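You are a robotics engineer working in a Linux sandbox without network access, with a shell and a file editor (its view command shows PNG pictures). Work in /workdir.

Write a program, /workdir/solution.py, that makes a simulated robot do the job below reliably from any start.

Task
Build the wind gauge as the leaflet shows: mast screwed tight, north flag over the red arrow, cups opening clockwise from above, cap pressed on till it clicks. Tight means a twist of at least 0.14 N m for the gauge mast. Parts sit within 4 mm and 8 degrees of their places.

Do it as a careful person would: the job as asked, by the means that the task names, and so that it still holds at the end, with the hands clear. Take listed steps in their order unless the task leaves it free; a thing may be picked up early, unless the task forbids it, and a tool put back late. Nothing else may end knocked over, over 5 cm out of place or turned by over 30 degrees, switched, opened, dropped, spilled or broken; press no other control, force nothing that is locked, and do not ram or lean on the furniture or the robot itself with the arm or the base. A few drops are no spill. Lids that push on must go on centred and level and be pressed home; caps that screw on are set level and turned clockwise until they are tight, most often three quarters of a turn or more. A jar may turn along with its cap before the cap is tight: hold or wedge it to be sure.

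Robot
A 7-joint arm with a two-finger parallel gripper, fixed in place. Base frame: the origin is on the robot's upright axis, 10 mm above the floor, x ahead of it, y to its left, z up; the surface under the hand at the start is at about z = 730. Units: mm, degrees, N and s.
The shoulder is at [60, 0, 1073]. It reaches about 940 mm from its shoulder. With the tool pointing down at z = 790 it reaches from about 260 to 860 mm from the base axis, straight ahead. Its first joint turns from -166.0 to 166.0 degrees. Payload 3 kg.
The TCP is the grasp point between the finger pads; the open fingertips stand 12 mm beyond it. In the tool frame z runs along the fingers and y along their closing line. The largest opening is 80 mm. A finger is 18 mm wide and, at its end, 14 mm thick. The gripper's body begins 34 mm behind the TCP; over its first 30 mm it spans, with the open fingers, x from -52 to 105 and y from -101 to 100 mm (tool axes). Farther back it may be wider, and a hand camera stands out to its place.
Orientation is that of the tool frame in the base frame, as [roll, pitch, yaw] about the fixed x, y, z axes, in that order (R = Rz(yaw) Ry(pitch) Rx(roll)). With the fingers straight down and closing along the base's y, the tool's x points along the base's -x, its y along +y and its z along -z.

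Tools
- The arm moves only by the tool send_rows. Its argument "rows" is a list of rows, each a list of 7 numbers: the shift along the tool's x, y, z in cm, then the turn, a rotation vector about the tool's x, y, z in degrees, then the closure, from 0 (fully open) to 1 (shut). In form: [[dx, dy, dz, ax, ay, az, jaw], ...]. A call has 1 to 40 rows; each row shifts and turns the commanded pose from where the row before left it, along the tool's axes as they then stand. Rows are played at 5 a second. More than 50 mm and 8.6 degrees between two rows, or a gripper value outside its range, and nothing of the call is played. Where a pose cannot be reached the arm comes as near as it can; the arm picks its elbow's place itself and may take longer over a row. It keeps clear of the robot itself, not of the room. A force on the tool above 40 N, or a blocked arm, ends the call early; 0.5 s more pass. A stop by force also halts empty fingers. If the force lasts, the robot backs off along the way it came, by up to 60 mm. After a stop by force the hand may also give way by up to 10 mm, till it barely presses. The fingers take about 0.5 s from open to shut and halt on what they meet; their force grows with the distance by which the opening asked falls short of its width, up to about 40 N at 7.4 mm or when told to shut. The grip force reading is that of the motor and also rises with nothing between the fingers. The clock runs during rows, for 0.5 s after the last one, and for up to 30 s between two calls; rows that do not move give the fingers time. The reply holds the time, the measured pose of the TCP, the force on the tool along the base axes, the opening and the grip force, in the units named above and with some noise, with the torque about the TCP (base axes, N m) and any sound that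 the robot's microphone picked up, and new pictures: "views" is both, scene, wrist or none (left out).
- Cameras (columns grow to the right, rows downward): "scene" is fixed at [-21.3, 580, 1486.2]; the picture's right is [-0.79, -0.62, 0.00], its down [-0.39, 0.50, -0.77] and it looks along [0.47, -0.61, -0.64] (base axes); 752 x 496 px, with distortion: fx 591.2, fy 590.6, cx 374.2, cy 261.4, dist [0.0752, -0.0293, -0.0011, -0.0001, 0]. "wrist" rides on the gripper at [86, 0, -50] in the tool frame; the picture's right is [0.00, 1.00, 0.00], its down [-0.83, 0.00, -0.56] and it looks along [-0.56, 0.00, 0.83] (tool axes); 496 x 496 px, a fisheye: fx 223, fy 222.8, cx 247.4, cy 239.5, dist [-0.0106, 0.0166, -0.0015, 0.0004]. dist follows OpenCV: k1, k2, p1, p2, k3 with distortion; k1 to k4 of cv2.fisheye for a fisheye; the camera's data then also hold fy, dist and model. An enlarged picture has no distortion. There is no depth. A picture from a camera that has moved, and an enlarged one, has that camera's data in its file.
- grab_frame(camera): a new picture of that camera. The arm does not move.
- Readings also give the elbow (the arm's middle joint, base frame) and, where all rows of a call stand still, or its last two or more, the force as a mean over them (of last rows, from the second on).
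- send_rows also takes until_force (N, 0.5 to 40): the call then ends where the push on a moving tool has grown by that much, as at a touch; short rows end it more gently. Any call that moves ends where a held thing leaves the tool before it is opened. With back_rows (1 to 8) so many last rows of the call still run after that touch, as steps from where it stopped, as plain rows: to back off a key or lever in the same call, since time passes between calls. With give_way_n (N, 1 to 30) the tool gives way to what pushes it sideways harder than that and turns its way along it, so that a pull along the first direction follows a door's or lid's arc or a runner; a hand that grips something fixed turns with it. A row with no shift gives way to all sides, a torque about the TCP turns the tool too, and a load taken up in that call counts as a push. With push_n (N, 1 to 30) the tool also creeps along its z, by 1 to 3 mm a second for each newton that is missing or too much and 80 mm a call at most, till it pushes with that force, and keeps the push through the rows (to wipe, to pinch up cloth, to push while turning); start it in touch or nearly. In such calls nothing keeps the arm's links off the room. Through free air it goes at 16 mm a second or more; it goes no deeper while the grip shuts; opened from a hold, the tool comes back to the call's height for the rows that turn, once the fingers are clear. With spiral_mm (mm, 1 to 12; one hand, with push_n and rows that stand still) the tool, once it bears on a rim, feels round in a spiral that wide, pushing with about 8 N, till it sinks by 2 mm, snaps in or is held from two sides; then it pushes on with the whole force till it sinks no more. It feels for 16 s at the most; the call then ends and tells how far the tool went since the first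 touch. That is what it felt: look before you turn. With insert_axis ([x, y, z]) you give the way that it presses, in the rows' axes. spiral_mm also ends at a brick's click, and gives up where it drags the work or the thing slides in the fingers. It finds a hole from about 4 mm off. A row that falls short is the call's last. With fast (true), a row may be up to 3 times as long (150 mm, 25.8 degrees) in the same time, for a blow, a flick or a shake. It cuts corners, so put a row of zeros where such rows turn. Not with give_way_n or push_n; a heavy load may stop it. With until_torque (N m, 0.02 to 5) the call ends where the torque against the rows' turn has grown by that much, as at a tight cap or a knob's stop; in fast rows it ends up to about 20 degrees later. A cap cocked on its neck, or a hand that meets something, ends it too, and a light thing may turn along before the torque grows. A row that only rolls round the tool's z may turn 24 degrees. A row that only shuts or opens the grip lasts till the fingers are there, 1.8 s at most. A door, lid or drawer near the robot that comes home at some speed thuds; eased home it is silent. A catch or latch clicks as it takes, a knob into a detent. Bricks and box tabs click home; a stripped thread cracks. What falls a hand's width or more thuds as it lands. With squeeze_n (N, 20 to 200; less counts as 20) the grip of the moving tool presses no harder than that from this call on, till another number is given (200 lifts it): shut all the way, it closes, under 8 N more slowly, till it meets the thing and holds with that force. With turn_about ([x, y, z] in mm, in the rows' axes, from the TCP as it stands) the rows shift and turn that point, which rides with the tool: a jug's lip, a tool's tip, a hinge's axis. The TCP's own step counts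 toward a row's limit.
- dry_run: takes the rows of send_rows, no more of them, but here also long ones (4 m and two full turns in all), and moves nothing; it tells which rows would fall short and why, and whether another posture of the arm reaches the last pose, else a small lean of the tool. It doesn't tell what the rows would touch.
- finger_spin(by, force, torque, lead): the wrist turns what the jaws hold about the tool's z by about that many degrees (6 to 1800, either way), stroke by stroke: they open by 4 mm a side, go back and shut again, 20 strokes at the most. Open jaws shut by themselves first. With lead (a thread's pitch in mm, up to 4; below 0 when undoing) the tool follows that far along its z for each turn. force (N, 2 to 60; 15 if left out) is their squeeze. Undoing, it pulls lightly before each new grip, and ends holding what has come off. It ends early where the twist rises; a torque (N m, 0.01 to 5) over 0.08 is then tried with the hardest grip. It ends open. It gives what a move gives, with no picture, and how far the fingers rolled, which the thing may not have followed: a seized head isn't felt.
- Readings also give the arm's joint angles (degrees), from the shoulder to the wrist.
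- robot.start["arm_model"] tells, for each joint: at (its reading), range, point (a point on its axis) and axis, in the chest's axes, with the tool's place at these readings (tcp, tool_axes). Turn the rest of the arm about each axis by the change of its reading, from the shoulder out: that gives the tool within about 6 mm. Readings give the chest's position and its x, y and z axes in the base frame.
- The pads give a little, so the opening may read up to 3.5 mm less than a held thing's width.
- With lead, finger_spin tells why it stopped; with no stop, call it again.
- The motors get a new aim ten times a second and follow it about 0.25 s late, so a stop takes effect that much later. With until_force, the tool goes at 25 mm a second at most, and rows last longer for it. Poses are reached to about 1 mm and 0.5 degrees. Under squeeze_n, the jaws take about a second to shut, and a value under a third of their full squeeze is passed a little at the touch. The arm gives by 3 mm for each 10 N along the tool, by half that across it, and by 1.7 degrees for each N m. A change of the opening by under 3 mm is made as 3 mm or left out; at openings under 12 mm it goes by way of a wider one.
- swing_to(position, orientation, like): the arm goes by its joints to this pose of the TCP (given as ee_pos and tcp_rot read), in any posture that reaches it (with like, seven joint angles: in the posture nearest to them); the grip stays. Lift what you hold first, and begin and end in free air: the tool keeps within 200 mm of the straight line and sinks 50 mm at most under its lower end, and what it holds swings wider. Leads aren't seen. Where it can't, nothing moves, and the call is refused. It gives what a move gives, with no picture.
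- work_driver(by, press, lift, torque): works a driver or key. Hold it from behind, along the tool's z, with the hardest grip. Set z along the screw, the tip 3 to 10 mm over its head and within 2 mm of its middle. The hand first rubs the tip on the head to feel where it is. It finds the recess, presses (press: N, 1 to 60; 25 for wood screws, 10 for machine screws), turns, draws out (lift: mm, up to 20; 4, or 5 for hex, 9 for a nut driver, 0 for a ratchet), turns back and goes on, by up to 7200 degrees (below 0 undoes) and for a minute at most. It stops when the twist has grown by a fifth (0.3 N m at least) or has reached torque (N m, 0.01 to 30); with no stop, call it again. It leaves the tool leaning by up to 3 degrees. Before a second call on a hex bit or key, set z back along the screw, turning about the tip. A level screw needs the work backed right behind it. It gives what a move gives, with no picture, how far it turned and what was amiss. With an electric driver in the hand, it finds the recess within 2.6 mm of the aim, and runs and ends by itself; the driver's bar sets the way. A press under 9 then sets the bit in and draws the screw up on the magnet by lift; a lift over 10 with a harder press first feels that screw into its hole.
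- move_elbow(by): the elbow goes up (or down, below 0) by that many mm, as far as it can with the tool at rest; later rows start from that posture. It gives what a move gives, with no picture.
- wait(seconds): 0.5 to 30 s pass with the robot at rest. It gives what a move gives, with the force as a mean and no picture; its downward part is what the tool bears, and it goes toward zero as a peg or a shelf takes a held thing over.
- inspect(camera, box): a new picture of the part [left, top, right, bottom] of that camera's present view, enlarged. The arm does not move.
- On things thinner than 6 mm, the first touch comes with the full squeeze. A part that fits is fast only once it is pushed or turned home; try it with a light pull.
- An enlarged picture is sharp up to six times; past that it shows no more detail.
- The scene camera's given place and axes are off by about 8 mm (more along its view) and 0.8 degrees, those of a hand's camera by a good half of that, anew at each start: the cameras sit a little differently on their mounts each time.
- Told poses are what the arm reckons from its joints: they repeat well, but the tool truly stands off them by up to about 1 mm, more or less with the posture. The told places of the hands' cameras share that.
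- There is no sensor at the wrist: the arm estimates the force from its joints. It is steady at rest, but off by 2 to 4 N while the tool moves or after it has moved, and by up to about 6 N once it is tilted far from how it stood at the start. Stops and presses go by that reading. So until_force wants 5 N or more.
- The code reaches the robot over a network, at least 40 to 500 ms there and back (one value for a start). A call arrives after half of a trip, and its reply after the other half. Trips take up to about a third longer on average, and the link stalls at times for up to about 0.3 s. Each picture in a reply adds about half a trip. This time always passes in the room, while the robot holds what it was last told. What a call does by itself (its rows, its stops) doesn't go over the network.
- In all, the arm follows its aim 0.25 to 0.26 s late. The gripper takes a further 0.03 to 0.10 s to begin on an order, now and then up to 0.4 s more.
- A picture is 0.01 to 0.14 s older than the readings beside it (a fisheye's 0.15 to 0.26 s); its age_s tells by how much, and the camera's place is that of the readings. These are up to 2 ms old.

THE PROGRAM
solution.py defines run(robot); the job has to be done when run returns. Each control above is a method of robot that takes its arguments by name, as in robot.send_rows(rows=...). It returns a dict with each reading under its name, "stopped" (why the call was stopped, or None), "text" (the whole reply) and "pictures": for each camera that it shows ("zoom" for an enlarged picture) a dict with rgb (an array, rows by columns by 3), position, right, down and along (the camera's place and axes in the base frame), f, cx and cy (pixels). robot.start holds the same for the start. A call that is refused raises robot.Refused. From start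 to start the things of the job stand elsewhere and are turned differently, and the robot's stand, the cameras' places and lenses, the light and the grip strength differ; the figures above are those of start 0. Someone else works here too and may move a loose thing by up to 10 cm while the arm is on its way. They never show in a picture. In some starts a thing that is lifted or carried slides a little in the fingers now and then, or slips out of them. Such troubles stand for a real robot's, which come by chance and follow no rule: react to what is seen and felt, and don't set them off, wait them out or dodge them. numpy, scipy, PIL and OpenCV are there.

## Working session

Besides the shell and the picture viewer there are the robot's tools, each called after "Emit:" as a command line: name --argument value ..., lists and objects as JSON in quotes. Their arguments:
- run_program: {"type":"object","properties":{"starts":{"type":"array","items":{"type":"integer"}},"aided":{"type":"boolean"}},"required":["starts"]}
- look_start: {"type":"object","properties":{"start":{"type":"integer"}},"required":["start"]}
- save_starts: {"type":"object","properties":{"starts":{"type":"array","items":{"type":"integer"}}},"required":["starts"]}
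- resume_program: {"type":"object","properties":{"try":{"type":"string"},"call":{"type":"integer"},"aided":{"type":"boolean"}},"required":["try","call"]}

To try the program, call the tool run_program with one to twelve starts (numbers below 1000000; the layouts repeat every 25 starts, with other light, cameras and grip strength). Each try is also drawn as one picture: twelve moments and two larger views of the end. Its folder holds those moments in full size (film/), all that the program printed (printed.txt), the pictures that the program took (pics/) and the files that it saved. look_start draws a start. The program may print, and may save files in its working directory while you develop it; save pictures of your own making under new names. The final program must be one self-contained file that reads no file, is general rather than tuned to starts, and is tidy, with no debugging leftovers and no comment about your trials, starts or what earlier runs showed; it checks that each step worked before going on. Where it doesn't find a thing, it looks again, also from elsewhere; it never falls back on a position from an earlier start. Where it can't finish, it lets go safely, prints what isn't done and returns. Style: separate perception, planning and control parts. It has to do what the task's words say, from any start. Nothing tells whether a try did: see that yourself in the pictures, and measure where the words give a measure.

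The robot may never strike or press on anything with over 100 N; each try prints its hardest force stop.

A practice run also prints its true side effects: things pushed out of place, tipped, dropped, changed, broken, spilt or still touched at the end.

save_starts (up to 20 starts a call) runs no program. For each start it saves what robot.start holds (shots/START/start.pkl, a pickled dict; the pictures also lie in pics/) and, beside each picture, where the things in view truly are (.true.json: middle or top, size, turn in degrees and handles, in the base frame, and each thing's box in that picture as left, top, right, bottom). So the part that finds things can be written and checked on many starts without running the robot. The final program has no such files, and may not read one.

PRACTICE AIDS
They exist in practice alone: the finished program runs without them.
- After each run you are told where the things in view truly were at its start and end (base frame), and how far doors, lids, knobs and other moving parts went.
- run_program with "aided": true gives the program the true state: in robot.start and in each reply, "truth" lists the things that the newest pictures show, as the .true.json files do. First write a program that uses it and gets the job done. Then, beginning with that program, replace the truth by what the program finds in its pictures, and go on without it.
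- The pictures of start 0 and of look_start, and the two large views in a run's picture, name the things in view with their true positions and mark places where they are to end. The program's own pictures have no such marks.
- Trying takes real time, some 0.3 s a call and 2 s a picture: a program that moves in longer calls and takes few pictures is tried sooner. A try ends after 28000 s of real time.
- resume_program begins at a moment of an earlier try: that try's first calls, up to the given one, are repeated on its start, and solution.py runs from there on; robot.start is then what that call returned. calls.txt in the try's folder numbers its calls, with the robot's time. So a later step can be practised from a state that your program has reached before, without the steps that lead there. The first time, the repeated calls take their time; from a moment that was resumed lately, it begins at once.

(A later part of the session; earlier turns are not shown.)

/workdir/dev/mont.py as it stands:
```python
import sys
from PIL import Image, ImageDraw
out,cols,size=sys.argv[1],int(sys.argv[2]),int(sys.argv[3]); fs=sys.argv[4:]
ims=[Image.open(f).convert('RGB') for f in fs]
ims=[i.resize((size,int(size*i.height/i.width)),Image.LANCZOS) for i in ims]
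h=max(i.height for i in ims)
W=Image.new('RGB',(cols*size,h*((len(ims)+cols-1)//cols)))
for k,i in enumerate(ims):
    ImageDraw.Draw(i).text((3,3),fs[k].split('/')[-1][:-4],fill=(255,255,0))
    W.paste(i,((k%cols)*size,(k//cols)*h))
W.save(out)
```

Emit:
run_program --starts '[169,150,153,161,187,192]'

```text
start 169: the program ran to its end; ended at 2413 s after 1386 calls; force stops 0; side effects: none; picture: runs/036_start169/film.png
truly, at the start (base frame, mm): compass cross middle [150.0, 717.0, 752.0], turned 4.0 degrees; north flag middle [540.0, 222.0, 751.0], turned 159.0 degrees; east flag middle [581.0, 453.0, 751.0], turned 22.0 degrees; south flag middle [800.0, 256.0, 763.0], turned -169.0 degrees; west flag middle [610.0, 109.0, 751.0], turned -115.0 degrees; brass bearing middle [132.0, 456.0, 750.0], turned -127.0 degrees; vane boom middle [31.0, 575.0, 754.0], turned -68.0 degrees; spacer sleeve middle [286.0, 434.0, 774.0], turned 10.0 degrees; three-armed rotor middle [293.0, 623.0, 754.0], turned -41.0 degrees; vane tail middle [483.0, 219.0, 777.0], turned -41.0 degrees; vane pointer middle [568.0, 146.0, 774.0], turned -41.0 degrees; wind cup middle [554.0, 361.0, 756.0], turned -151.0 degrees; wind cup middle [719.0, 177.0, 756.0], turned -35.0 degrees; wind cup middle [651.0, 357.0, 756.0], turned -78.0 degrees; gauge mast middle [379.0, 302.0, 828.0], turned -41.0 degrees; mast cap middle [347.0, 330.0, 755.0], turned 47.0 degrees
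truly, at the end (base frame, mm): compass cross middle [401.0, 481.0, 802.0], turned 138.0 degrees; north flag middle [457.0, 431.0, 823.0], turned 139.0 degrees; east flag middle [350.0, 425.0, 823.0], turned 49.0 degrees; south flag middle [345.0, 531.0, 823.0], turned -42.0 degrees; west flag middle [451.0, 537.0, 823.0], turned 49.0 degrees; vane boom middle [401.0, 481.0, 876.0], turned 140.0 degrees; spacer sleeve middle [401.0, 481.0, 914.0], turned 70.0 degrees; three-armed rotor middle [407.0, 465.0, 952.0], turned -157.0 degrees; vane tail middle [468.0, 425.0, 899.0], turned -40.0 degrees; vane pointer middle [340.0, 533.0, 896.0], turned 140.0 degrees; wind cup middle [442.0, 537.0, 984.0], turned 52.0 degrees; wind cup middle [331.0, 489.0, 984.0], turned 173.0 degrees; wind cup middle [429.0, 417.0, 984.0], turned -68.0 degrees; gauge mast middle [401.0, 481.0, 892.0], turned -27.0 degrees; mast cap middle [401.0, 481.0, 974.0], turned -25.0 degrees; wind gauge base middle [401.0, 481.0, 782.0], turned -41.0 degrees
Setback: the east flag has not come up with the hand.
Setback: the wind cup can't be brought to its place in this grip.
The wind gauge is built.

start 150: the program ran to its end; ended at 2528 s after 1353 calls; force stops 0; side effects: none; picture: runs/036_start150/film.png
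truly, at the start (base frame, mm): compass cross middle [588.0, 295.0, 755.0], turned -108.0 degrees; north flag middle [653.0, -422.0, 754.0], turned -90.0 degrees; east flag middle [704.0, -104.0, 759.0], turned -85.0 degrees; south flag middle [537.0, -362.0, 754.0], turned -87.0 degrees; west flag middle [728.0, -367.0, 775.0], turned -110.0 degrees; brass bearing middle [497.0, 101.0, 753.0], turned -166.0 degrees; vane boom middle [395.0, 215.0, 757.0], turned -27.0 degrees; spacer sleeve middle [503.0, -13.0, 777.0], turned -120.0 degrees; three-armed rotor middle [618.0, 81.0, 757.0], turned -85.0 degrees; vane tail middle [469.0, -340.0, 780.0], turned -85.0 degrees; vane pointer middle [478.0, -452.0, 777.0], turned -85.0 degrees; wind cup middle [689.0, -247.0, 759.0], turned -176.0 degrees; wind cup middle [520.0, -483.0, 759.0], turned -73.0 degrees; wind cup middle [761.0, -466.0, 764.0], turned -81.0 degrees; gauge mast middle [453.0, -208.0, 831.0], turned -85.0 degrees; mast cap middle [396.0, 73.0, 758.0], turned -127.0 degrees
truly, at the end (base frame, mm): compass cross middle [594.0, -98.0, 805.0], turned -86.0 degrees; north flag middle [600.0, -173.0, 826.0], turned 94.0 degrees; east flag middle [520.0, -103.0, 826.0], turned 4.0 degrees; south flag middle [589.0, -23.0, 826.0], turned 94.0 degrees; west flag middle [669.0, -92.0, 826.0], turned -175.0 degrees; vane boom middle [594.0, -97.0, 879.0], turned -85.0 degrees; spacer sleeve middle [594.0, -97.0, 917.0], turned 10.0 degrees; three-armed rotor middle [611.0, -95.0, 955.0], turned -84.0 degrees; vane tail middle [602.0, -185.0, 902.0], turned -85.0 degrees; vane pointer middle [587.0, -18.0, 899.0], turned 95.0 degrees; wind cup middle [663.0, -87.0, 988.0], turned 6.0 degrees; wind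 cup middle [567.0, -162.0, 988.0], turned -114.0 degrees; wind cup middle [552.0, -41.0, 988.0], turned 126.0 degrees; gauge mast middle [594.0, -97.0, 895.0], turned 70.0 degrees; mast cap middle [594.0, -97.0, 977.0], turned 40.0 degrees; wind gauge base middle [594.0, -97.0, 785.0], turned -85.0 degrees
Setback: the wind cup is no longer where it lay.
Setback: the hand met something on its way out.
The wind gauge is built.

start 153: the program ran to its end; ended at 3281 s after 1640 calls; force stops 0; side effects: none; picture: runs/036_start153/film.png
truly, at the start (base frame, mm): compass cross middle [274.0, 811.0, 753.0], turned -104.0 degrees; north flag middle [679.0, 209.0, 751.0], turned -82.0 degrees; east flag middle [711.0, 543.0, 742.0], turned -56.0 degrees; south flag middle [709.0, 329.0, 751.0], turned 135.0 degrees; west flag middle [609.0, 207.0, 751.0], turned -131.0 degrees; brass bearing middle [295.0, 469.0, 751.0], turned -23.0 degrees; vane boom middle [175.0, 636.0, 755.0], turned -57.0 degrees; spacer sleeve middle [463.0, 423.0, 775.0], turned 35.0 degrees; three-armed rotor middle [429.0, 673.0, 755.0], turned -48.0 degrees; vane tail middle [564.0, 247.0, 778.0], turned -48.0 degrees; vane pointer middle [639.0, 164.0, 775.0], turned -48.0 degrees; wind cup middle [389.0, 440.0, 757.0], turned 167.0 degrees; wind cup middle [581.0, 143.0, 757.0], turned -27.0 degrees; wind cup middle [842.0, 271.0, 761.0], turned 177.0 degrees; gauge mast middle [472.0, 343.0, 828.0], turned -48.0 degrees; mast cap middle [247.0, 541.0, 756.0], turned -25.0 degrees
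truly, at the end (base frame, mm): compass cross middle [519.0, 518.0, 803.0], turned 41.0 degrees; north flag middle [568.0, 461.0, 824.0], turned 131.0 degrees; east flag middle [462.0, 469.0, 824.0], turned -139.0 degrees; south flag middle [470.0, 575.0, 824.0], turned -49.0 degrees; west flag middle [576.0, 567.0, 824.0], turned -139.0 degrees; vane boom middle [518.0, 518.0, 877.0], turned 131.0 degrees; spacer sleeve middle [519.0, 518.0, 915.0], turned 128.0 degrees; three-armed rotor middle [523.0, 502.0, 953.0], turned -165.0 degrees; vane tail middle [576.0, 452.0, 900.0], turned -49.0 degrees; vane pointer middle [466.0, 579.0, 897.0], turned 131.0 degrees; wind cup middle [567.0, 569.0, 985.0], turned 45.0 degrees; wind cup middle [538.0, 451.0, 985.0], turned -75.0 degrees; wind cup middle [451.0, 535.0, 985.0], turned 164.0 degrees; gauge mast middle [518.0, 518.0, 892.0], turned 141.0 degrees; mast cap middle [518.0, 518.0, 974.0], turned -59.0 degrees; wind gauge board middle [484.0, 488.0, 753.0], turned -48.0 degrees
Setback: a swing was stopped.
Setback: the wind cup can't be brought to its place in this grip.
Setback: a swing was stopped.
The wind gauge is built.

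start 161: the program ran to its end; ended at 2878 s after 1150 calls; force stops 0; side effects: none; picture: runs/036_start161/film.png
truly, at the start (base frame, mm): compass cross middle [189.0, 634.0, 766.0], turned 140.0 degrees; north flag middle [660.0, -17.0, 764.0], turned 153.0 degrees; east flag middle [537.0, 515.0, 776.0], turned 136.0 degrees; south flag middle [677.0, 72.0, 764.0], turned 19.0 degrees; west flag middle [607.0, 111.0, 764.0], turned 24.0 degrees; brass bearing middle [333.0, 296.0, 764.0], turned 60.0 degrees; vane boom middle [112.0, 476.0, 768.0], turned 132.0 degrees; spacer sleeve middle [387.0, 349.0, 788.0], turned 146.0 degrees; three-armed rotor middle [334.0, 484.0, 768.0], turned 150.0 degrees; vane tail middle [547.0, 120.0, 790.0], turned -44.0 degrees; vane pointer middle [627.0, 42.0, 787.0], turned -44.0 degrees; wind cup middle [649.0, 302.0, 800.0], turned -44.0 degrees; wind cup middle [512.0, 69.0, 770.0], turned 9.0 degrees; wind cup middle [778.0, 100.0, 770.0], turned -55.0 degrees; gauge mast middle [448.0, 209.0, 841.0], turned -44.0 degrees; mast cap middle [383.0, 275.0, 769.0], turned 69.0 degrees
truly, at the end (base frame, mm): compass cross middle [479.0, 389.0, 816.0], turned 44.0 degrees; north flag middle [530.0, 335.0, 836.0], turned -46.0 degrees; east flag middle [424.0, 338.0, 836.0], turned -136.0 degrees; south flag middle [427.0, 443.0, 836.0], turned 134.0 degrees; west flag middle [532.0, 441.0, 836.0], turned 44.0 degrees; brass bearing middle [479.0, 389.0, 876.0], turned -23.0 degrees; vane boom middle [479.0, 389.0, 890.0], turned 131.0 degrees; spacer sleeve middle [479.0, 389.0, 928.0], turned -176.0 degrees; three-armed rotor middle [462.0, 394.0, 966.0], turned 75.0 degrees;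 vane tail middle [537.0, 323.0, 912.0], turned -49.0 degrees; vane pointer middle [426.0, 449.0, 909.0], turned 132.0 degrees; wind cup middle [601.0, 491.0, 761.0], turned 20.0 degrees; wind cup middle [510.0, 66.0, 770.0], turned 10.0 degrees; wind cup middle [778.0, 101.0, 770.0], turned -55.0 degrees; gauge mast middle [479.0, 389.0, 905.0], turned 158.0 degrees; mast cap middle [383.0, 276.0, 769.0], turned 69.0 degrees
Setback: the hand has no way to take the wind cup.
Setback: the hand has no way to take the wind cup.
Setback: the hand has no way to take the wind cup.
Setback: the hand has no way to take the wind cup.
Setback: the hand has no way to take the wind cup.
Setback: the hand has no way to take the wind cup.
Setback: the hand has no way to take the wind cup.
Setback: the hand has no way to take the wind cup.
Setback: the hand has no way to take the wind cup.
Setback: the hand has no way to take the wind cup.
Setback: the hand has no way to take the wind cup.
Setback: the hand has no way to take the wind cup.
Setback: the hand has no way to take the wind cup.
Setback: the hand has no way to take the wind cup.
Setback: the hand has no way to take the wind cup.
Not done: wind cup, wind cup, wind cup, mast cap.

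start 187: the program ran to its end; ended at 2521 s after 1239 calls; force stops 0; side effects: none; picture: runs/036_start187/film.png
truly, at the start (base frame, mm): compass cross middle [245.0, 758.0, 753.0], turned 94.0 degrees; north flag middle [766.0, 191.0, 752.0], turned 49.0 degrees; east flag middle [581.0, 385.0, 752.0], turned 116.0 degrees; south flag middle [713.0, 341.0, 752.0], turned -110.0 degrees; west flag middle [604.0, 174.0, 752.0], turned -90.0 degrees; brass bearing middle [360.0, 437.0, 751.0], turned 17.0 degrees; vane boom middle [110.0, 630.0, 755.0], turned 144.0 degrees; spacer sleeve middle [437.0, 398.0, 775.0], turned 127.0 degrees; three-armed rotor middle [412.0, 641.0, 755.0], turned -41.0 degrees; vane tail middle [603.0, 237.0, 778.0], turned -41.0 degrees; vane pointer middle [688.0, 164.0, 775.0], turned -41.0 degrees; wind cup middle [547.0, 221.0, 757.0], turned -46.0 degrees; wind cup middle [675.0, 245.0, 757.0], turned 154.0 degrees; wind cup middle [754.0, 107.0, 757.0], turned -62.0 degrees; gauge mast middle [499.0, 320.0, 829.0], turned -41.0 degrees; mast cap middle [401.0, 362.0, 756.0], turned -145.0 degrees
truly, at the end (base frame, mm): compass cross middle [521.0, 498.0, 803.0], turned 139.0 degrees; north flag middle [578.0, 449.0, 824.0], turned -41.0 degrees; east flag middle [471.0, 442.0, 824.0], turned 49.0 degrees; south flag middle [464.0, 548.0, 824.0], turned 139.0 degrees; west flag middle [570.0, 555.0, 824.0], turned 49.0 degrees; vane boom middle [521.0, 499.0, 877.0], turned 141.0 degrees; spacer sleeve middle [521.0, 498.0, 915.0], turned 69.0 degrees; three-armed rotor middle [527.0, 483.0, 953.0], turned -158.0 degrees; vane tail middle [589.0, 443.0, 900.0], turned -39.0 degrees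; vane pointer middle [459.0, 549.0, 897.0], turned 141.0 degrees; wind cup middle [562.0, 555.0, 986.0], turned 52.0 degrees; wind cup middle [451.0, 506.0, 986.0], turned 172.0 degrees; wind cup middle [550.0, 434.0, 986.0], turned -68.0 degrees; gauge mast middle [521.0, 498.0, 893.0], turned -106.0 degrees; mast cap middle [521.0, 498.0, 975.0], turned -129.0 degrees; wind gauge base middle [521.0, 498.0, 783.0], turned -40.0 degrees
The wind gauge is built.

start 192: the program ran to its end; ended at 3097 s after 1676 calls; force stops 2, the hardest at 40 N; side effects: none; picture: runs/036_start192/film.png
truly, at the start (base frame, mm): compass cross middle [317.0, 766.0, 763.0], turned 4.0 degrees; north flag middle [669.0, 177.0, 762.0], turned 95.0 degrees; east flag middle [751.0, 559.0, 755.0], turned -48.0 degrees; south flag middle [779.0, 239.0, 762.0], turned 102.0 degrees; west flag middle [717.0, 296.0, 762.0], turned 34.0 degrees; brass bearing middle [447.0, 420.0, 761.0], turned 38.0 degrees; vane boom middle [176.0, 644.0, 765.0], turned 167.0 degrees; spacer sleeve middle [416.0, 540.0, 785.0], turned 43.0 degrees; three-armed rotor middle [459.0, 670.0, 765.0], turned -41.0 degrees; vane tail middle [645.0, 264.0, 788.0], turned -41.0 degrees; vane pointer middle [729.0, 190.0, 785.0], turned -41.0 degrees; wind cup middle [643.0, 336.0, 767.0], turned 171.0 degrees; wind cup middle [808.0, 181.0, 767.0], turned 21.0 degrees; wind cup middle [874.0, 289.0, 767.0], turned 51.0 degrees; gauge mast middle [542.0, 348.0, 839.0], turned -41.0 degrees; mast cap middle [469.0, 351.0, 766.0], turned -129.0 degrees
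truly, at the end (base frame, mm): compass cross middle [569.0, 529.0, 813.0], turned -43.0 degrees; north flag middle [623.0, 478.0, 834.0], turned 137.0 degrees; east flag middle [517.0, 475.0, 834.0], turned -134.0 degrees; south flag middle [515.0, 581.0, 834.0], turned 136.0 degrees; west flag middle [620.0, 584.0, 834.0], turned -133.0 degrees; vane boom middle [568.0, 529.0, 887.0], turned 138.0 degrees; spacer sleeve middle [569.0, 529.0, 925.0], turned 154.0 degrees; three-armed rotor middle [576.0, 514.0, 963.0], turned -157.0 degrees; vane tail middle [633.0, 470.0, 910.0], turned -42.0 degrees; vane pointer middle [509.0, 583.0, 907.0], turned 138.0 degrees; wind cup middle [499.0, 536.0, 996.0], turned 173.0 degrees; wind cup middle [598.0, 466.0, 996.0], turned -68.0 degrees; wind cup middle [610.0, 587.0, 996.0], turned 53.0 degrees; gauge mast middle [569.0, 529.0, 903.0], turned 28.0 degrees; mast cap middle [569.0, 529.0, 985.0], turned -114.0 degrees; wind gauge base middle [569.0, 529.0, 793.0], turned -42.0 degrees
Setback: the hand has no way to take the south flag.
The wind gauge is built.
```

```bash
cd /workdir; cat runs/036_start161/printed.txt | tail -30; ls runs/036_start161 runs/036_start161/film; ls runs/036_start161/pics | wc -l; tail -60 runs/036_start161/calls.txt | cut -c1-200
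```

```text
Setback: the hand has no way to take the wind cup.
Setback: the hand has no way to take the wind cup.
Setback: the hand has no way to take the wind cup.
Setback: the hand has no way to take the wind cup.
Setback: the hand has no way to take the wind cup.
Setback: the hand has no way to take the wind cup.
Setback: the hand has no way to take the wind cup.
Setback: the hand has no way to take the wind cup.
Setback: the hand has no way to take the wind cup.
Setback: the hand has no way to take the wind cup.
Setback: the hand has no way to take the wind cup.
Setback: the hand has no way to take the wind cup.
Setback: the hand has no way to take the wind cup.
Setback: the hand has no way to take the wind cup.
Setback: the hand has no way to take the wind cup.
Not done: wind cup, wind cup, wind cup, mast cap.
runs/036_start161:
calls.txt
film
film.png
pics
printed.txt
solution.py

runs/036_start161/film:
00_0s.png
01_55s.png
02_160s.png
03_260s.png
04_411s.png
05_684s.png
06_1041s.png
07_1354s.png
08_1670s.png
09_1949s.png
10_2437s.png
11_2878s.png
550
1091 2765.8 s swing_to
1092 2767.3 s wait
1093 2767.9 s inspect
1094 2772.8 s wait
1095 2776.9 s swing_to
1096 2778.4 s wait
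1097 2778.9 s inspect
1098 2781.2 s swing_to
1099 2784.0 s swing_to
1100 2785.5 s wait
1101 2786.2 s inspect
1102 2792.7 s swing_to
1103 2794.3 s wait
1104 2794.8 s inspect
1105 2798.1 s swing_to
1106 2800.0 s swing_to
1107 2801.5 s wait
1108 2802.0 s inspect
1109 2804.6 s swing_to
1110 2806.1 s wait
1111 2806.7 s inspect
1112 2810.2 s swing_to
1113 2811.7 s wait
1114 2812.2 s inspect
1115 2814.7 s swing_to
1116 2816.2 s wait
1117 2816.7 s inspect
1118 2819.4 s swing_to
1119 2820.9 s wait
1120 2821.5 s inspect
1121 2823.9 s swing_to
1122 2825.4 s wait
1123 2825.8 s inspect
1124 2829.3 s swing_to
1125 2830.8 s wait
1126 2831.3 s inspect
1127 2835.7 s swing_to
1128 2837.4 s wait
1129 2837.9 s inspect
1130 2841.5 s swing_to
1131 2843.0 s wait
1132 2843.5 s inspect
1133 2847.1 s swing_to
1134 2848.6 s wait
1135 2849.3 s inspect
1136 2854.3 s swing_to
1137 2855.8 s wait
1138 2856.3 s inspect
1139 2859.2 s swing_to
1140 2860.6 s wait
1141 2861.2 s inspect
1142 2864.9 s swing_to
1143 2866.4 s wait
1144 2866.9 s inspect
1145 2869.8 s swing_to
1146 2871.4 s wait
1147 2872.0 s inspect
1148 2875.3 s swing_to
1149 2876.8 s wait
1150 2877.3 s inspect
```

View /workdir/runs/036_start161/film.png

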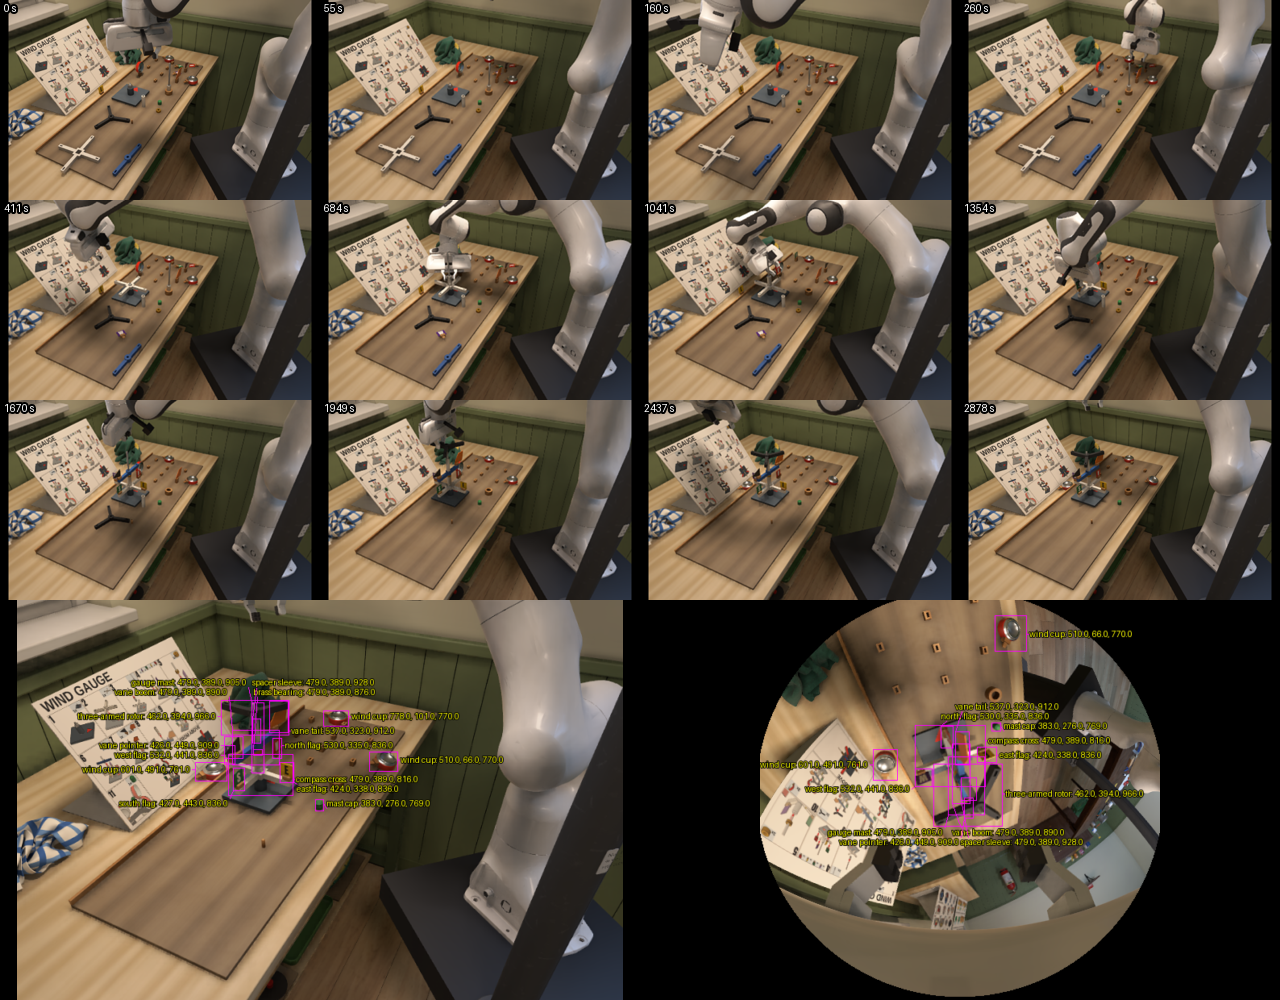

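```bash
cd /workdir && python3 dev/mont.py /tmp/m.png 3 640 runs/036_start161/film/01_55s.png runs/036_start161/film/04_411s.png runs/036_start161/film/06_1041s.png runs/036_start161/film/08_1670s.png runs/036_start161/film/09_1949s.png runs/036_start161/film/10_2437s.png; wc -l src/*; grep -n "no way to take" -r src
```

```text
   250 src/10_geometry.py
   213 src/20_kit.py
   233 src/30_views.py
   288 src/32_search.py
    62 src/34_calibrate.py
   202 src/36_locate.py
   107 src/40_arm.py
   169 src/42_world.py
   466 src/44_planner.py
   101 src/46_leaflet.py
   169 src/50_control.py
   299 src/52_scout.py
   325 src/54_handler.py
   161 src/60_job.py
  3045 total
src/60_job.py:78:            raise Setback(f"the hand has no way to take the {part.kind.name}")
```

View /tmp/m.png

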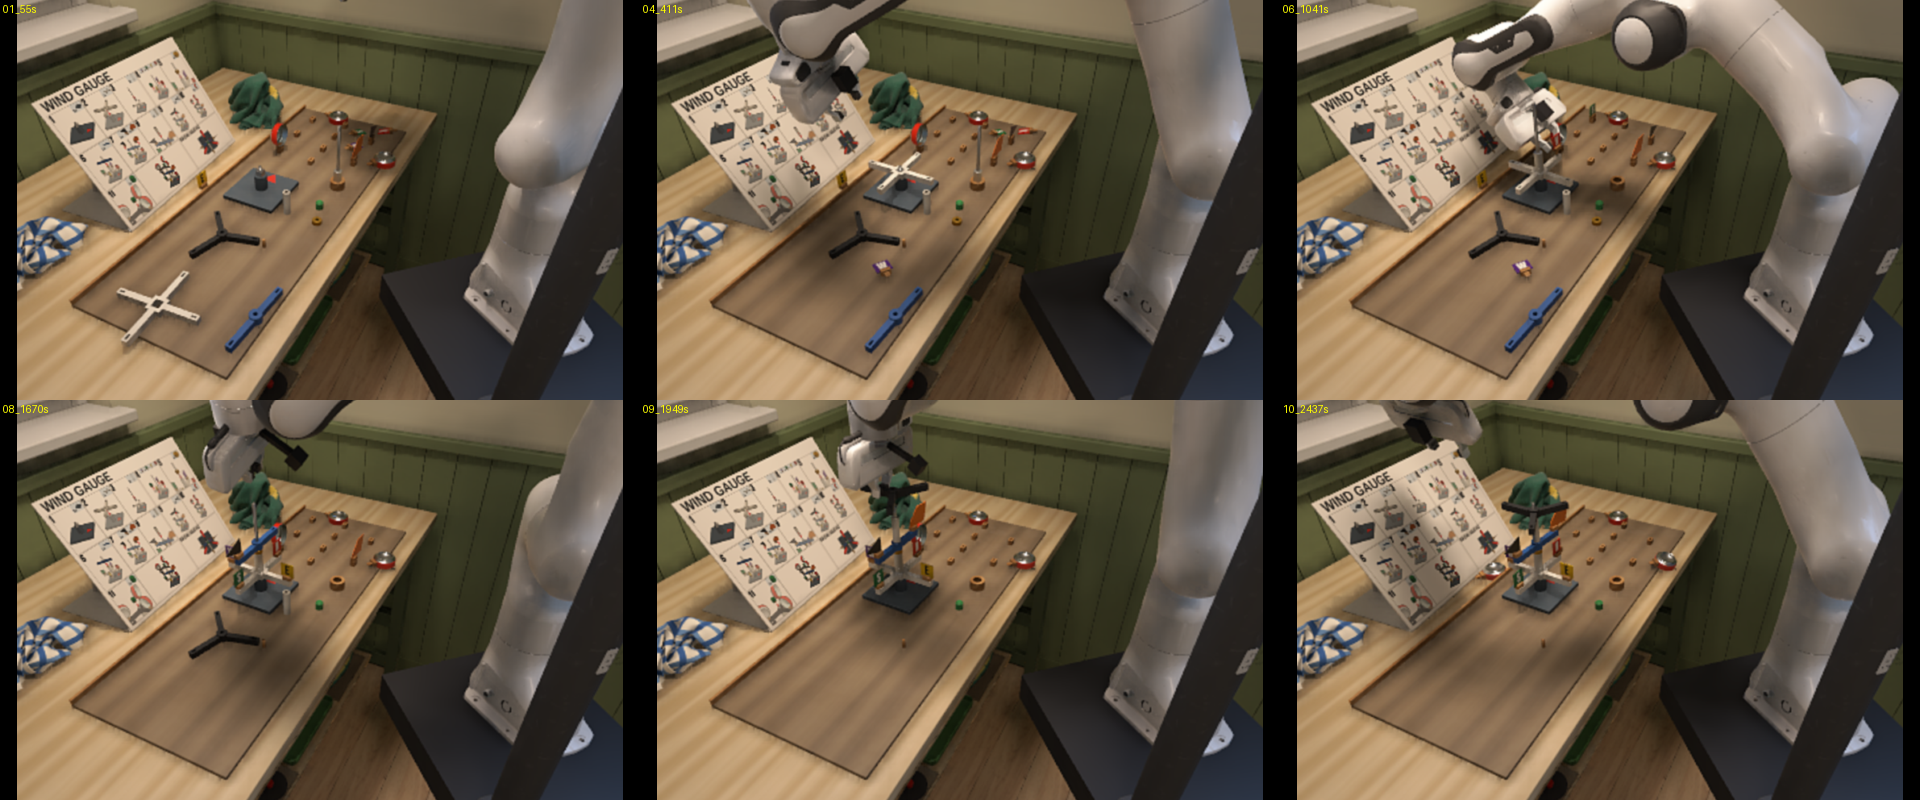

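```bash
cd /workdir && cat src/60_job.py
```

```text
# =============================================================================
# The job
# =============================================================================

class Job:
    MOST_MOVES, MOST_SEARCHES = 16, 4

    def __init__(self, robot):
        arm = Arm(robot)
        cameras, kinematics = Cameras(robot, arm), Kinematics(robot.start)
        self.world = World(find_base(arm, cameras, kinematics))
        router = Router(kinematics, self.world)
        self.mover, self.planner = Mover(arm, router), Planner(router)
        self.assembly = Assembly(self.planner)
        self.scout = Scout(self.mover, cameras)
        self.handler = Handler(self.mover, self.scout, self.planner)
        self.setbacks = self.knocks = 0
        self.done_once, self.given_up = set(), set()

    def persist(self, step, tries):
        """Repeats a step until it is done; tells whether it is. Knocks hint at a thing that was overlooked."""
        searches = 0
        for _ in range(tries):
            try:
                if self.knocks >= 3:
                    self.knocks = 0
                    self.take_stock()
                if step():
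                    return True
            except Setback as setback:
                print(f"Setback: {setback}.")
                self.setbacks += 1
                self.knocks += isinstance(setback, Knock)
                searches += isinstance(setback, Lost)
                self.handler.let_go()
            if searches == self.MOST_SEARCHES:
                break
        return False

    def get_bearings(self):
        self.scout.measure_base()
        self.scout.measure_leaflet()
        self.take_stock()
        dump(self.world, self.planner)  # dev
        return True

    def take_stock(self):
        for part in self.scout.survey():
            with contextlib.suppress(Setback):
                self.scout.pin_down(part)

    def carry_out(self, transfer):
        log("PLAN", describe(transfer))  # dev
        if transfer.goal.seat:
            self.scout.measure_carrier(transfer.goal.seat.carrier)
        self.handler.carry_out(transfer)

    def set_aside(self, part):
        self.scout.pin_down(part)
        transfer = self.assembly.aside(part)
        if transfer:
            self.carry_out(transfer)
        return True

    def advance(self, part, seats):
        """Makes the next move on a measured part's way to one of the seats."""
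        dump(self.world, self.planner)  # dev
        measured = [part]
        while (transfer := self.assembly.next_transfer(part, seats)) and transfer.part not in measured:
            self.scout.pin_down(transfer.part)
            measured.append(transfer.part)
        if transfer is None:
            self.scout.look_around(part.middle)
            self.assembly.cleared.clear()
            self.planner.shunned.clear()
            raise Setback(f"the hand has no way to take the {part.kind.name}")
        self.carry_out(transfer)
        self.assembly.cleared.add((transfer.part, part))

    def stand_up(self, flag):
        """Works toward having the flag stand in a holder; tells whether it does."""
        self.scout.pin_down(flag)
        if any(seat.holds(flag) for seat in self.assembly.racks + self.assembly.seats(flag)):
            return True
        self.advance(flag, self.assembly.free_racks(flag) or self.assembly.seats(flag))
        return False

    def mount(self, part):
        """Works toward having the part fast in its seat; tells whether it is."""
        self.scout.pin_down(part)
        seats = self.assembly.seats(part)
        seat = next((seat for seat in seats if seat.holds(part, loosely=True)), None)
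        if seat is None:
            self.advance(part, seats)
            return False
        if part.seat is not seat:
            part.pose, part.seat = seat.aligned(part), seat
        fasten = {MAST: self.handler.screw_tight, CAP: self.handler.press_home}.get(part.kind)
        if fasten:
            fasten(part)
            self.scout.measure_carrier(seat.carrier)
            self.scout.measure(part)
        part.mounted = seat.holds(part)
        log("MOUNTED", part.kind.name, part.mounted, seat.misfit(part))  # dev
        return part.mounted

    def assemble(self):
        """Takes the leaflet's open steps in order; tells whether it came to the end.

        A mishap may undo an earlier step. If that can't be put right, the later steps are still taken.
        """
        last_flag = self.world.part(SOUTH)
        for _ in range(2 * len(KINDS)):
            part = next((part for part in self.assembly.steps if not part.mounted and part not in self.given_up), None)
            if part is None:
                return True
            if part.kind is NORTH and not last_flag.mounted:
                self.persist(functools.partial(self.stand_up, last_flag), self.MOST_MOVES)
            setbacks = self.setbacks
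            is_done = self.persist(functools.partial(self.mount, part), self.MOST_MOVES)
            if self.setbacks > setbacks:
                self.persist(self.inspect, 1)
            if is_done:
                self.done_once.add(part)
            elif part in self.done_once:
                self.given_up.add(part)
            else:
                break
        return False

    def inspect(self):
        """Looks whether the parts that were mounted in slots have stayed there; tells whether all have."""
        slotted = [part for part in self.assembly.steps if part.mounted and part.kind.has_tenon]
        self.scout.measure(self.world.base)
        for carrier, parts in itertools.groupby(slotted, key=lambda part: part.seat.carrier):
            self.scout.measure(carrier)
            for part in parts:
                part.mounted = self.scout.is_seated(part)
                log("FINAL", part.kind.name, part.mounted, part.seat.misfit(part))  # dev
        return all(part.mounted for part in slotted)

    def build(self):
        if self.persist(self.get_bearings, 3):
            for part in self.assembly.hemmed_in():
                self.persist(functools.partial(self.set_aside, part), 4)
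            self.persist(lambda: not self.assemble() or self.inspect(), 3)
        with contextlib.suppress(Setback):
            self.mover.withdraw()
        return [part.kind.name for part in self.assembly.steps if not part.mounted]


def run(robot):
    robot = Logged(robot)  # dev
    try:
        missing = Job(robot).build()
    except Setback as setback:
        print(f"Not done: {setback}, so nothing is built.")
    else:
        print("Not done: " + ", ".join(missing) + "." if missing else "The wind gauge is built.")
```

```bash
cd /workdir && awk '$2>1900 && $2<2330' runs/036_start161/calls.txt | cut -c1-160 | awk '{printf "%s | ", $0} END {print ""}'; ls runs/036_start161/pics | sed -n '1,6p;380,470p' | tr '\n' ' '
```

```text
830 1902.2 s swing_to | 831 1903.7 s wait | 832 1904.2 s inspect | 833 1909.4 s swing_to | 834 1911.0 s wait | 835 1911.5 s inspect | 836 1915.8 s swing_to | 837 1917.4 s wait | 838 1918.0 s inspect | 839 1919.8 s send_rows | 840 1922.4 s swing_to | 841 1923.8 s swing_to | 842 1927.2 s send_rows | 843 1928.7 s wait | 844 1929.2 s inspect | 845 1931.6 s send_rows | 846 1934.4 s send_rows | 847 1935.9 s send_rows | 848 1938.3 s send_rows | 849 1939.8 s wait | 850 1940.3 s inspect | 851 1943.9 s send_rows | 852 1945.8 s swing_to | 853 1947.6 s swing_to | 854 1949.2 s send_rows | 855 1950.6 s wait | 856 1951.2 s inspect | 857 1954.5 s send_rows | 858 1955.8 s send_rows | 859 1959.1 s send_rows | 860 1961.3 s send_rows | 861 1963.5 s send_rows | 862 1965.6 s send_rows | 863 1967.6 s send_rows | 864 1969.3 s send_rows | 865 1971.8 s swing_to | 866 1973.3 s wait | 867 1973.8 s inspect | 868 1978.0 s swing_to | 869 1979.5 s wait | 870 1980.0 s inspect | 871 1982.3 s swing_to | 872 1983.8 s wait | 873 1984.3 s inspect | 874 1988.4 s swing_to |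 875 1989.9 s wait | 876 1990.4 s inspect | 877 1993.1 s swing_to | 878 1994.7 s wait | 879 1995.2 s inspect | 880 1998.5 s swing_to | 881 2000.0 s wait | 882 2000.5 s inspect | 883 2018.3 s swing_to | 884 2019.9 s wait | 885 2020.5 s inspect | 886 2024.8 s swing_to | 887 2026.3 s wait | 888 2026.9 s inspect | 889 2028.9 s send_rows | 890 2032.0 s swing_to | 891 2034.5 s send_rows | 892 2036.0 s wait | 893 2036.5 s inspect | 894 2039.1 s send_rows | 895 2041.0 s send_rows | 896 2042.9 s send_rows | 897 2045.1 s send_rows | 898 2046.7 s wait | 899 2047.2 s inspect | 900 2051.3 s send_rows | 901 2053.4 s swing_to | 902 2055.3 s swing_to | 903 2057.2 s send_rows | 904 2058.8 s wait | 905 2059.3 s inspect | 906 2062.7 s inspect | 907 2064.7 s send_rows | 908 2066.2 s send_rows | 909 2070.6 s send_rows | 910 2072.2 s wait | 911 2072.7 s inspect | 912 2076.4 s inspect | 913 2078.8 s send_rows | 914 2080.2 s send_rows | 915 2082.6 s send_rows | 916 2084.4 s send_rows | 917 2086.3 s swing_to | 918 2087.9 s wait | 919 2088.4 s inspect | 920 2091.9 s swing_to | 921 2093.4 s wait | 922 2094.0 s inspect | 923 2097.7 s swing_to | 924 2099.2 s wait | 925 2099.7 s inspect | 926 2104.4 s swing_to | 927 2106.0 s wait | 928 2106.5 s inspect | 929 2108.6 s swing_to | 930 2110.1 s wait | 931 2110.6 s inspect | 932 2115.6 s swing_to | 933 2117.2 s wait | 934 2117.7 s inspect | 935 2121.0 s swing_to | 936 2122.5 s wait | 937 2123.0 s inspect | 938 2128.6 s swing_to | 939 2130.1 s wait | 940 2130.6 s inspect | 941 2134.9 s swing_to | 942 2136.5 s wait | 943 2137.0 s inspect | 944 2147.1 s wait | 945 2150.6 s swing_to | 946 2152.2 s wait | 947 2152.7 s inspect | 948 2156.9 s swing_to | 949 2158.4 s wait | 950 2158.9 s inspect | 951 2184.8 s swing_to | 952 2186.4 s wait | 953 2186.9 s inspect |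 954 2192.0 s wait | 955 2194.0 s swing_to | 956 2195.6 s wait | 957 2196.1 s inspect | 958 2199.5 s swing_to | 959 2201.0 s wait | 960 2201.7 s inspect | 961 2228.5 s swing_to | 962 2230.0 s wait | 963 2230.4 s inspect | 964 2235.7 s wait | 965 2237.6 s swing_to | 966 2239.1 s wait | 967 2239.5 s inspect | 968 2242.9 s swing_to | 969 2244.4 s wait | 970 2244.9 s inspect | 971 2269.0 s swing_to | 972 2270.5 s wait | 973 2271.0 s inspect | 974 2276.2 s wait | 975 2278.9 s swing_to | 976 2280.4 s wait | 977 2280.9 s inspect | 978 2285.0 s swing_to | 979 2286.5 s wait | 980 2287.1 s inspect | 981 2311.4 s swing_to | 982 2312.9 s wait | 983 2313.4 s inspect | 984 2318.6 s wait | 985 2320.6 s swing_to | 986 2322.2 s wait | 987 2322.7 s inspect | 988 2326.0 s swing_to | 989 2327.5 s wait | 990 2328.1 s inspect | 
000_scene.json 000_scene.png 000_wrist.json 000_wrist.png 001_zoom.json 001_zoom.png 633_zoom.png 640_zoom.json 640_zoom.png 646_zoom.json 646_zoom.png 660_zoom.json 660_zoom.png 663_zoom.json 663_zoom.png 666_zoom.json 666_zoom.png 669_zoom.json 669_zoom.png 672_zoom.json 672_zoom.png 675_zoom.json 675_zoom.png 679_zoom.json 679_zoom.png 682_zoom.json 682_zoom.png 687_zoom.json 687_zoom.png 693_zoom.json 693_zoom.png 699_zoom.json 699_zoom.png 713_zoom.json 713_zoom.png 716_zoom.json 716_zoom.png 720_zoom.json 720_zoom.png 723_zoom.json 723_zoom.png 726_zoom.json 726_zoom.png 729_zoom.json 729_zoom.png 732_zoom.json 732_zoom.png 735_zoom.json 735_zoom.png 740_zoom.json 740_zoom.png 746_zoom.json 746_zoom.png 752_zoom.json 752_zoom.png 753_zoom.json 753_zoom.png 758_zoom.json 758_zoom.png 759_zoom.json 759_zoom.png 767_zoom.json 767_zoom.png 770_zoom.json 770_zoom.png 773_zoom.json 773_zoom.png 776_zoom.json 776_zoom.png 779_zoom.json 779_zoom.png 782_zoom.json 782_zoom.png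 785_zoom.json 785_zoom.png 788_zoom.json 788_zoom.png 793_zoom.json 793_zoom.png 799_zoom.json 799_zoom.png 804_zoom.json 804_zoom.png 805_zoom.json 805_zoom.png 811_zoom.json 811_zoom.png 812_zoom.json 812_zoom.png 821_zoom.json 821_zoom.png 824_zoom.json 824_zoom.png 827_zoom.json 827_zoom.png 830_zoom.json 830_zoom.png 
```

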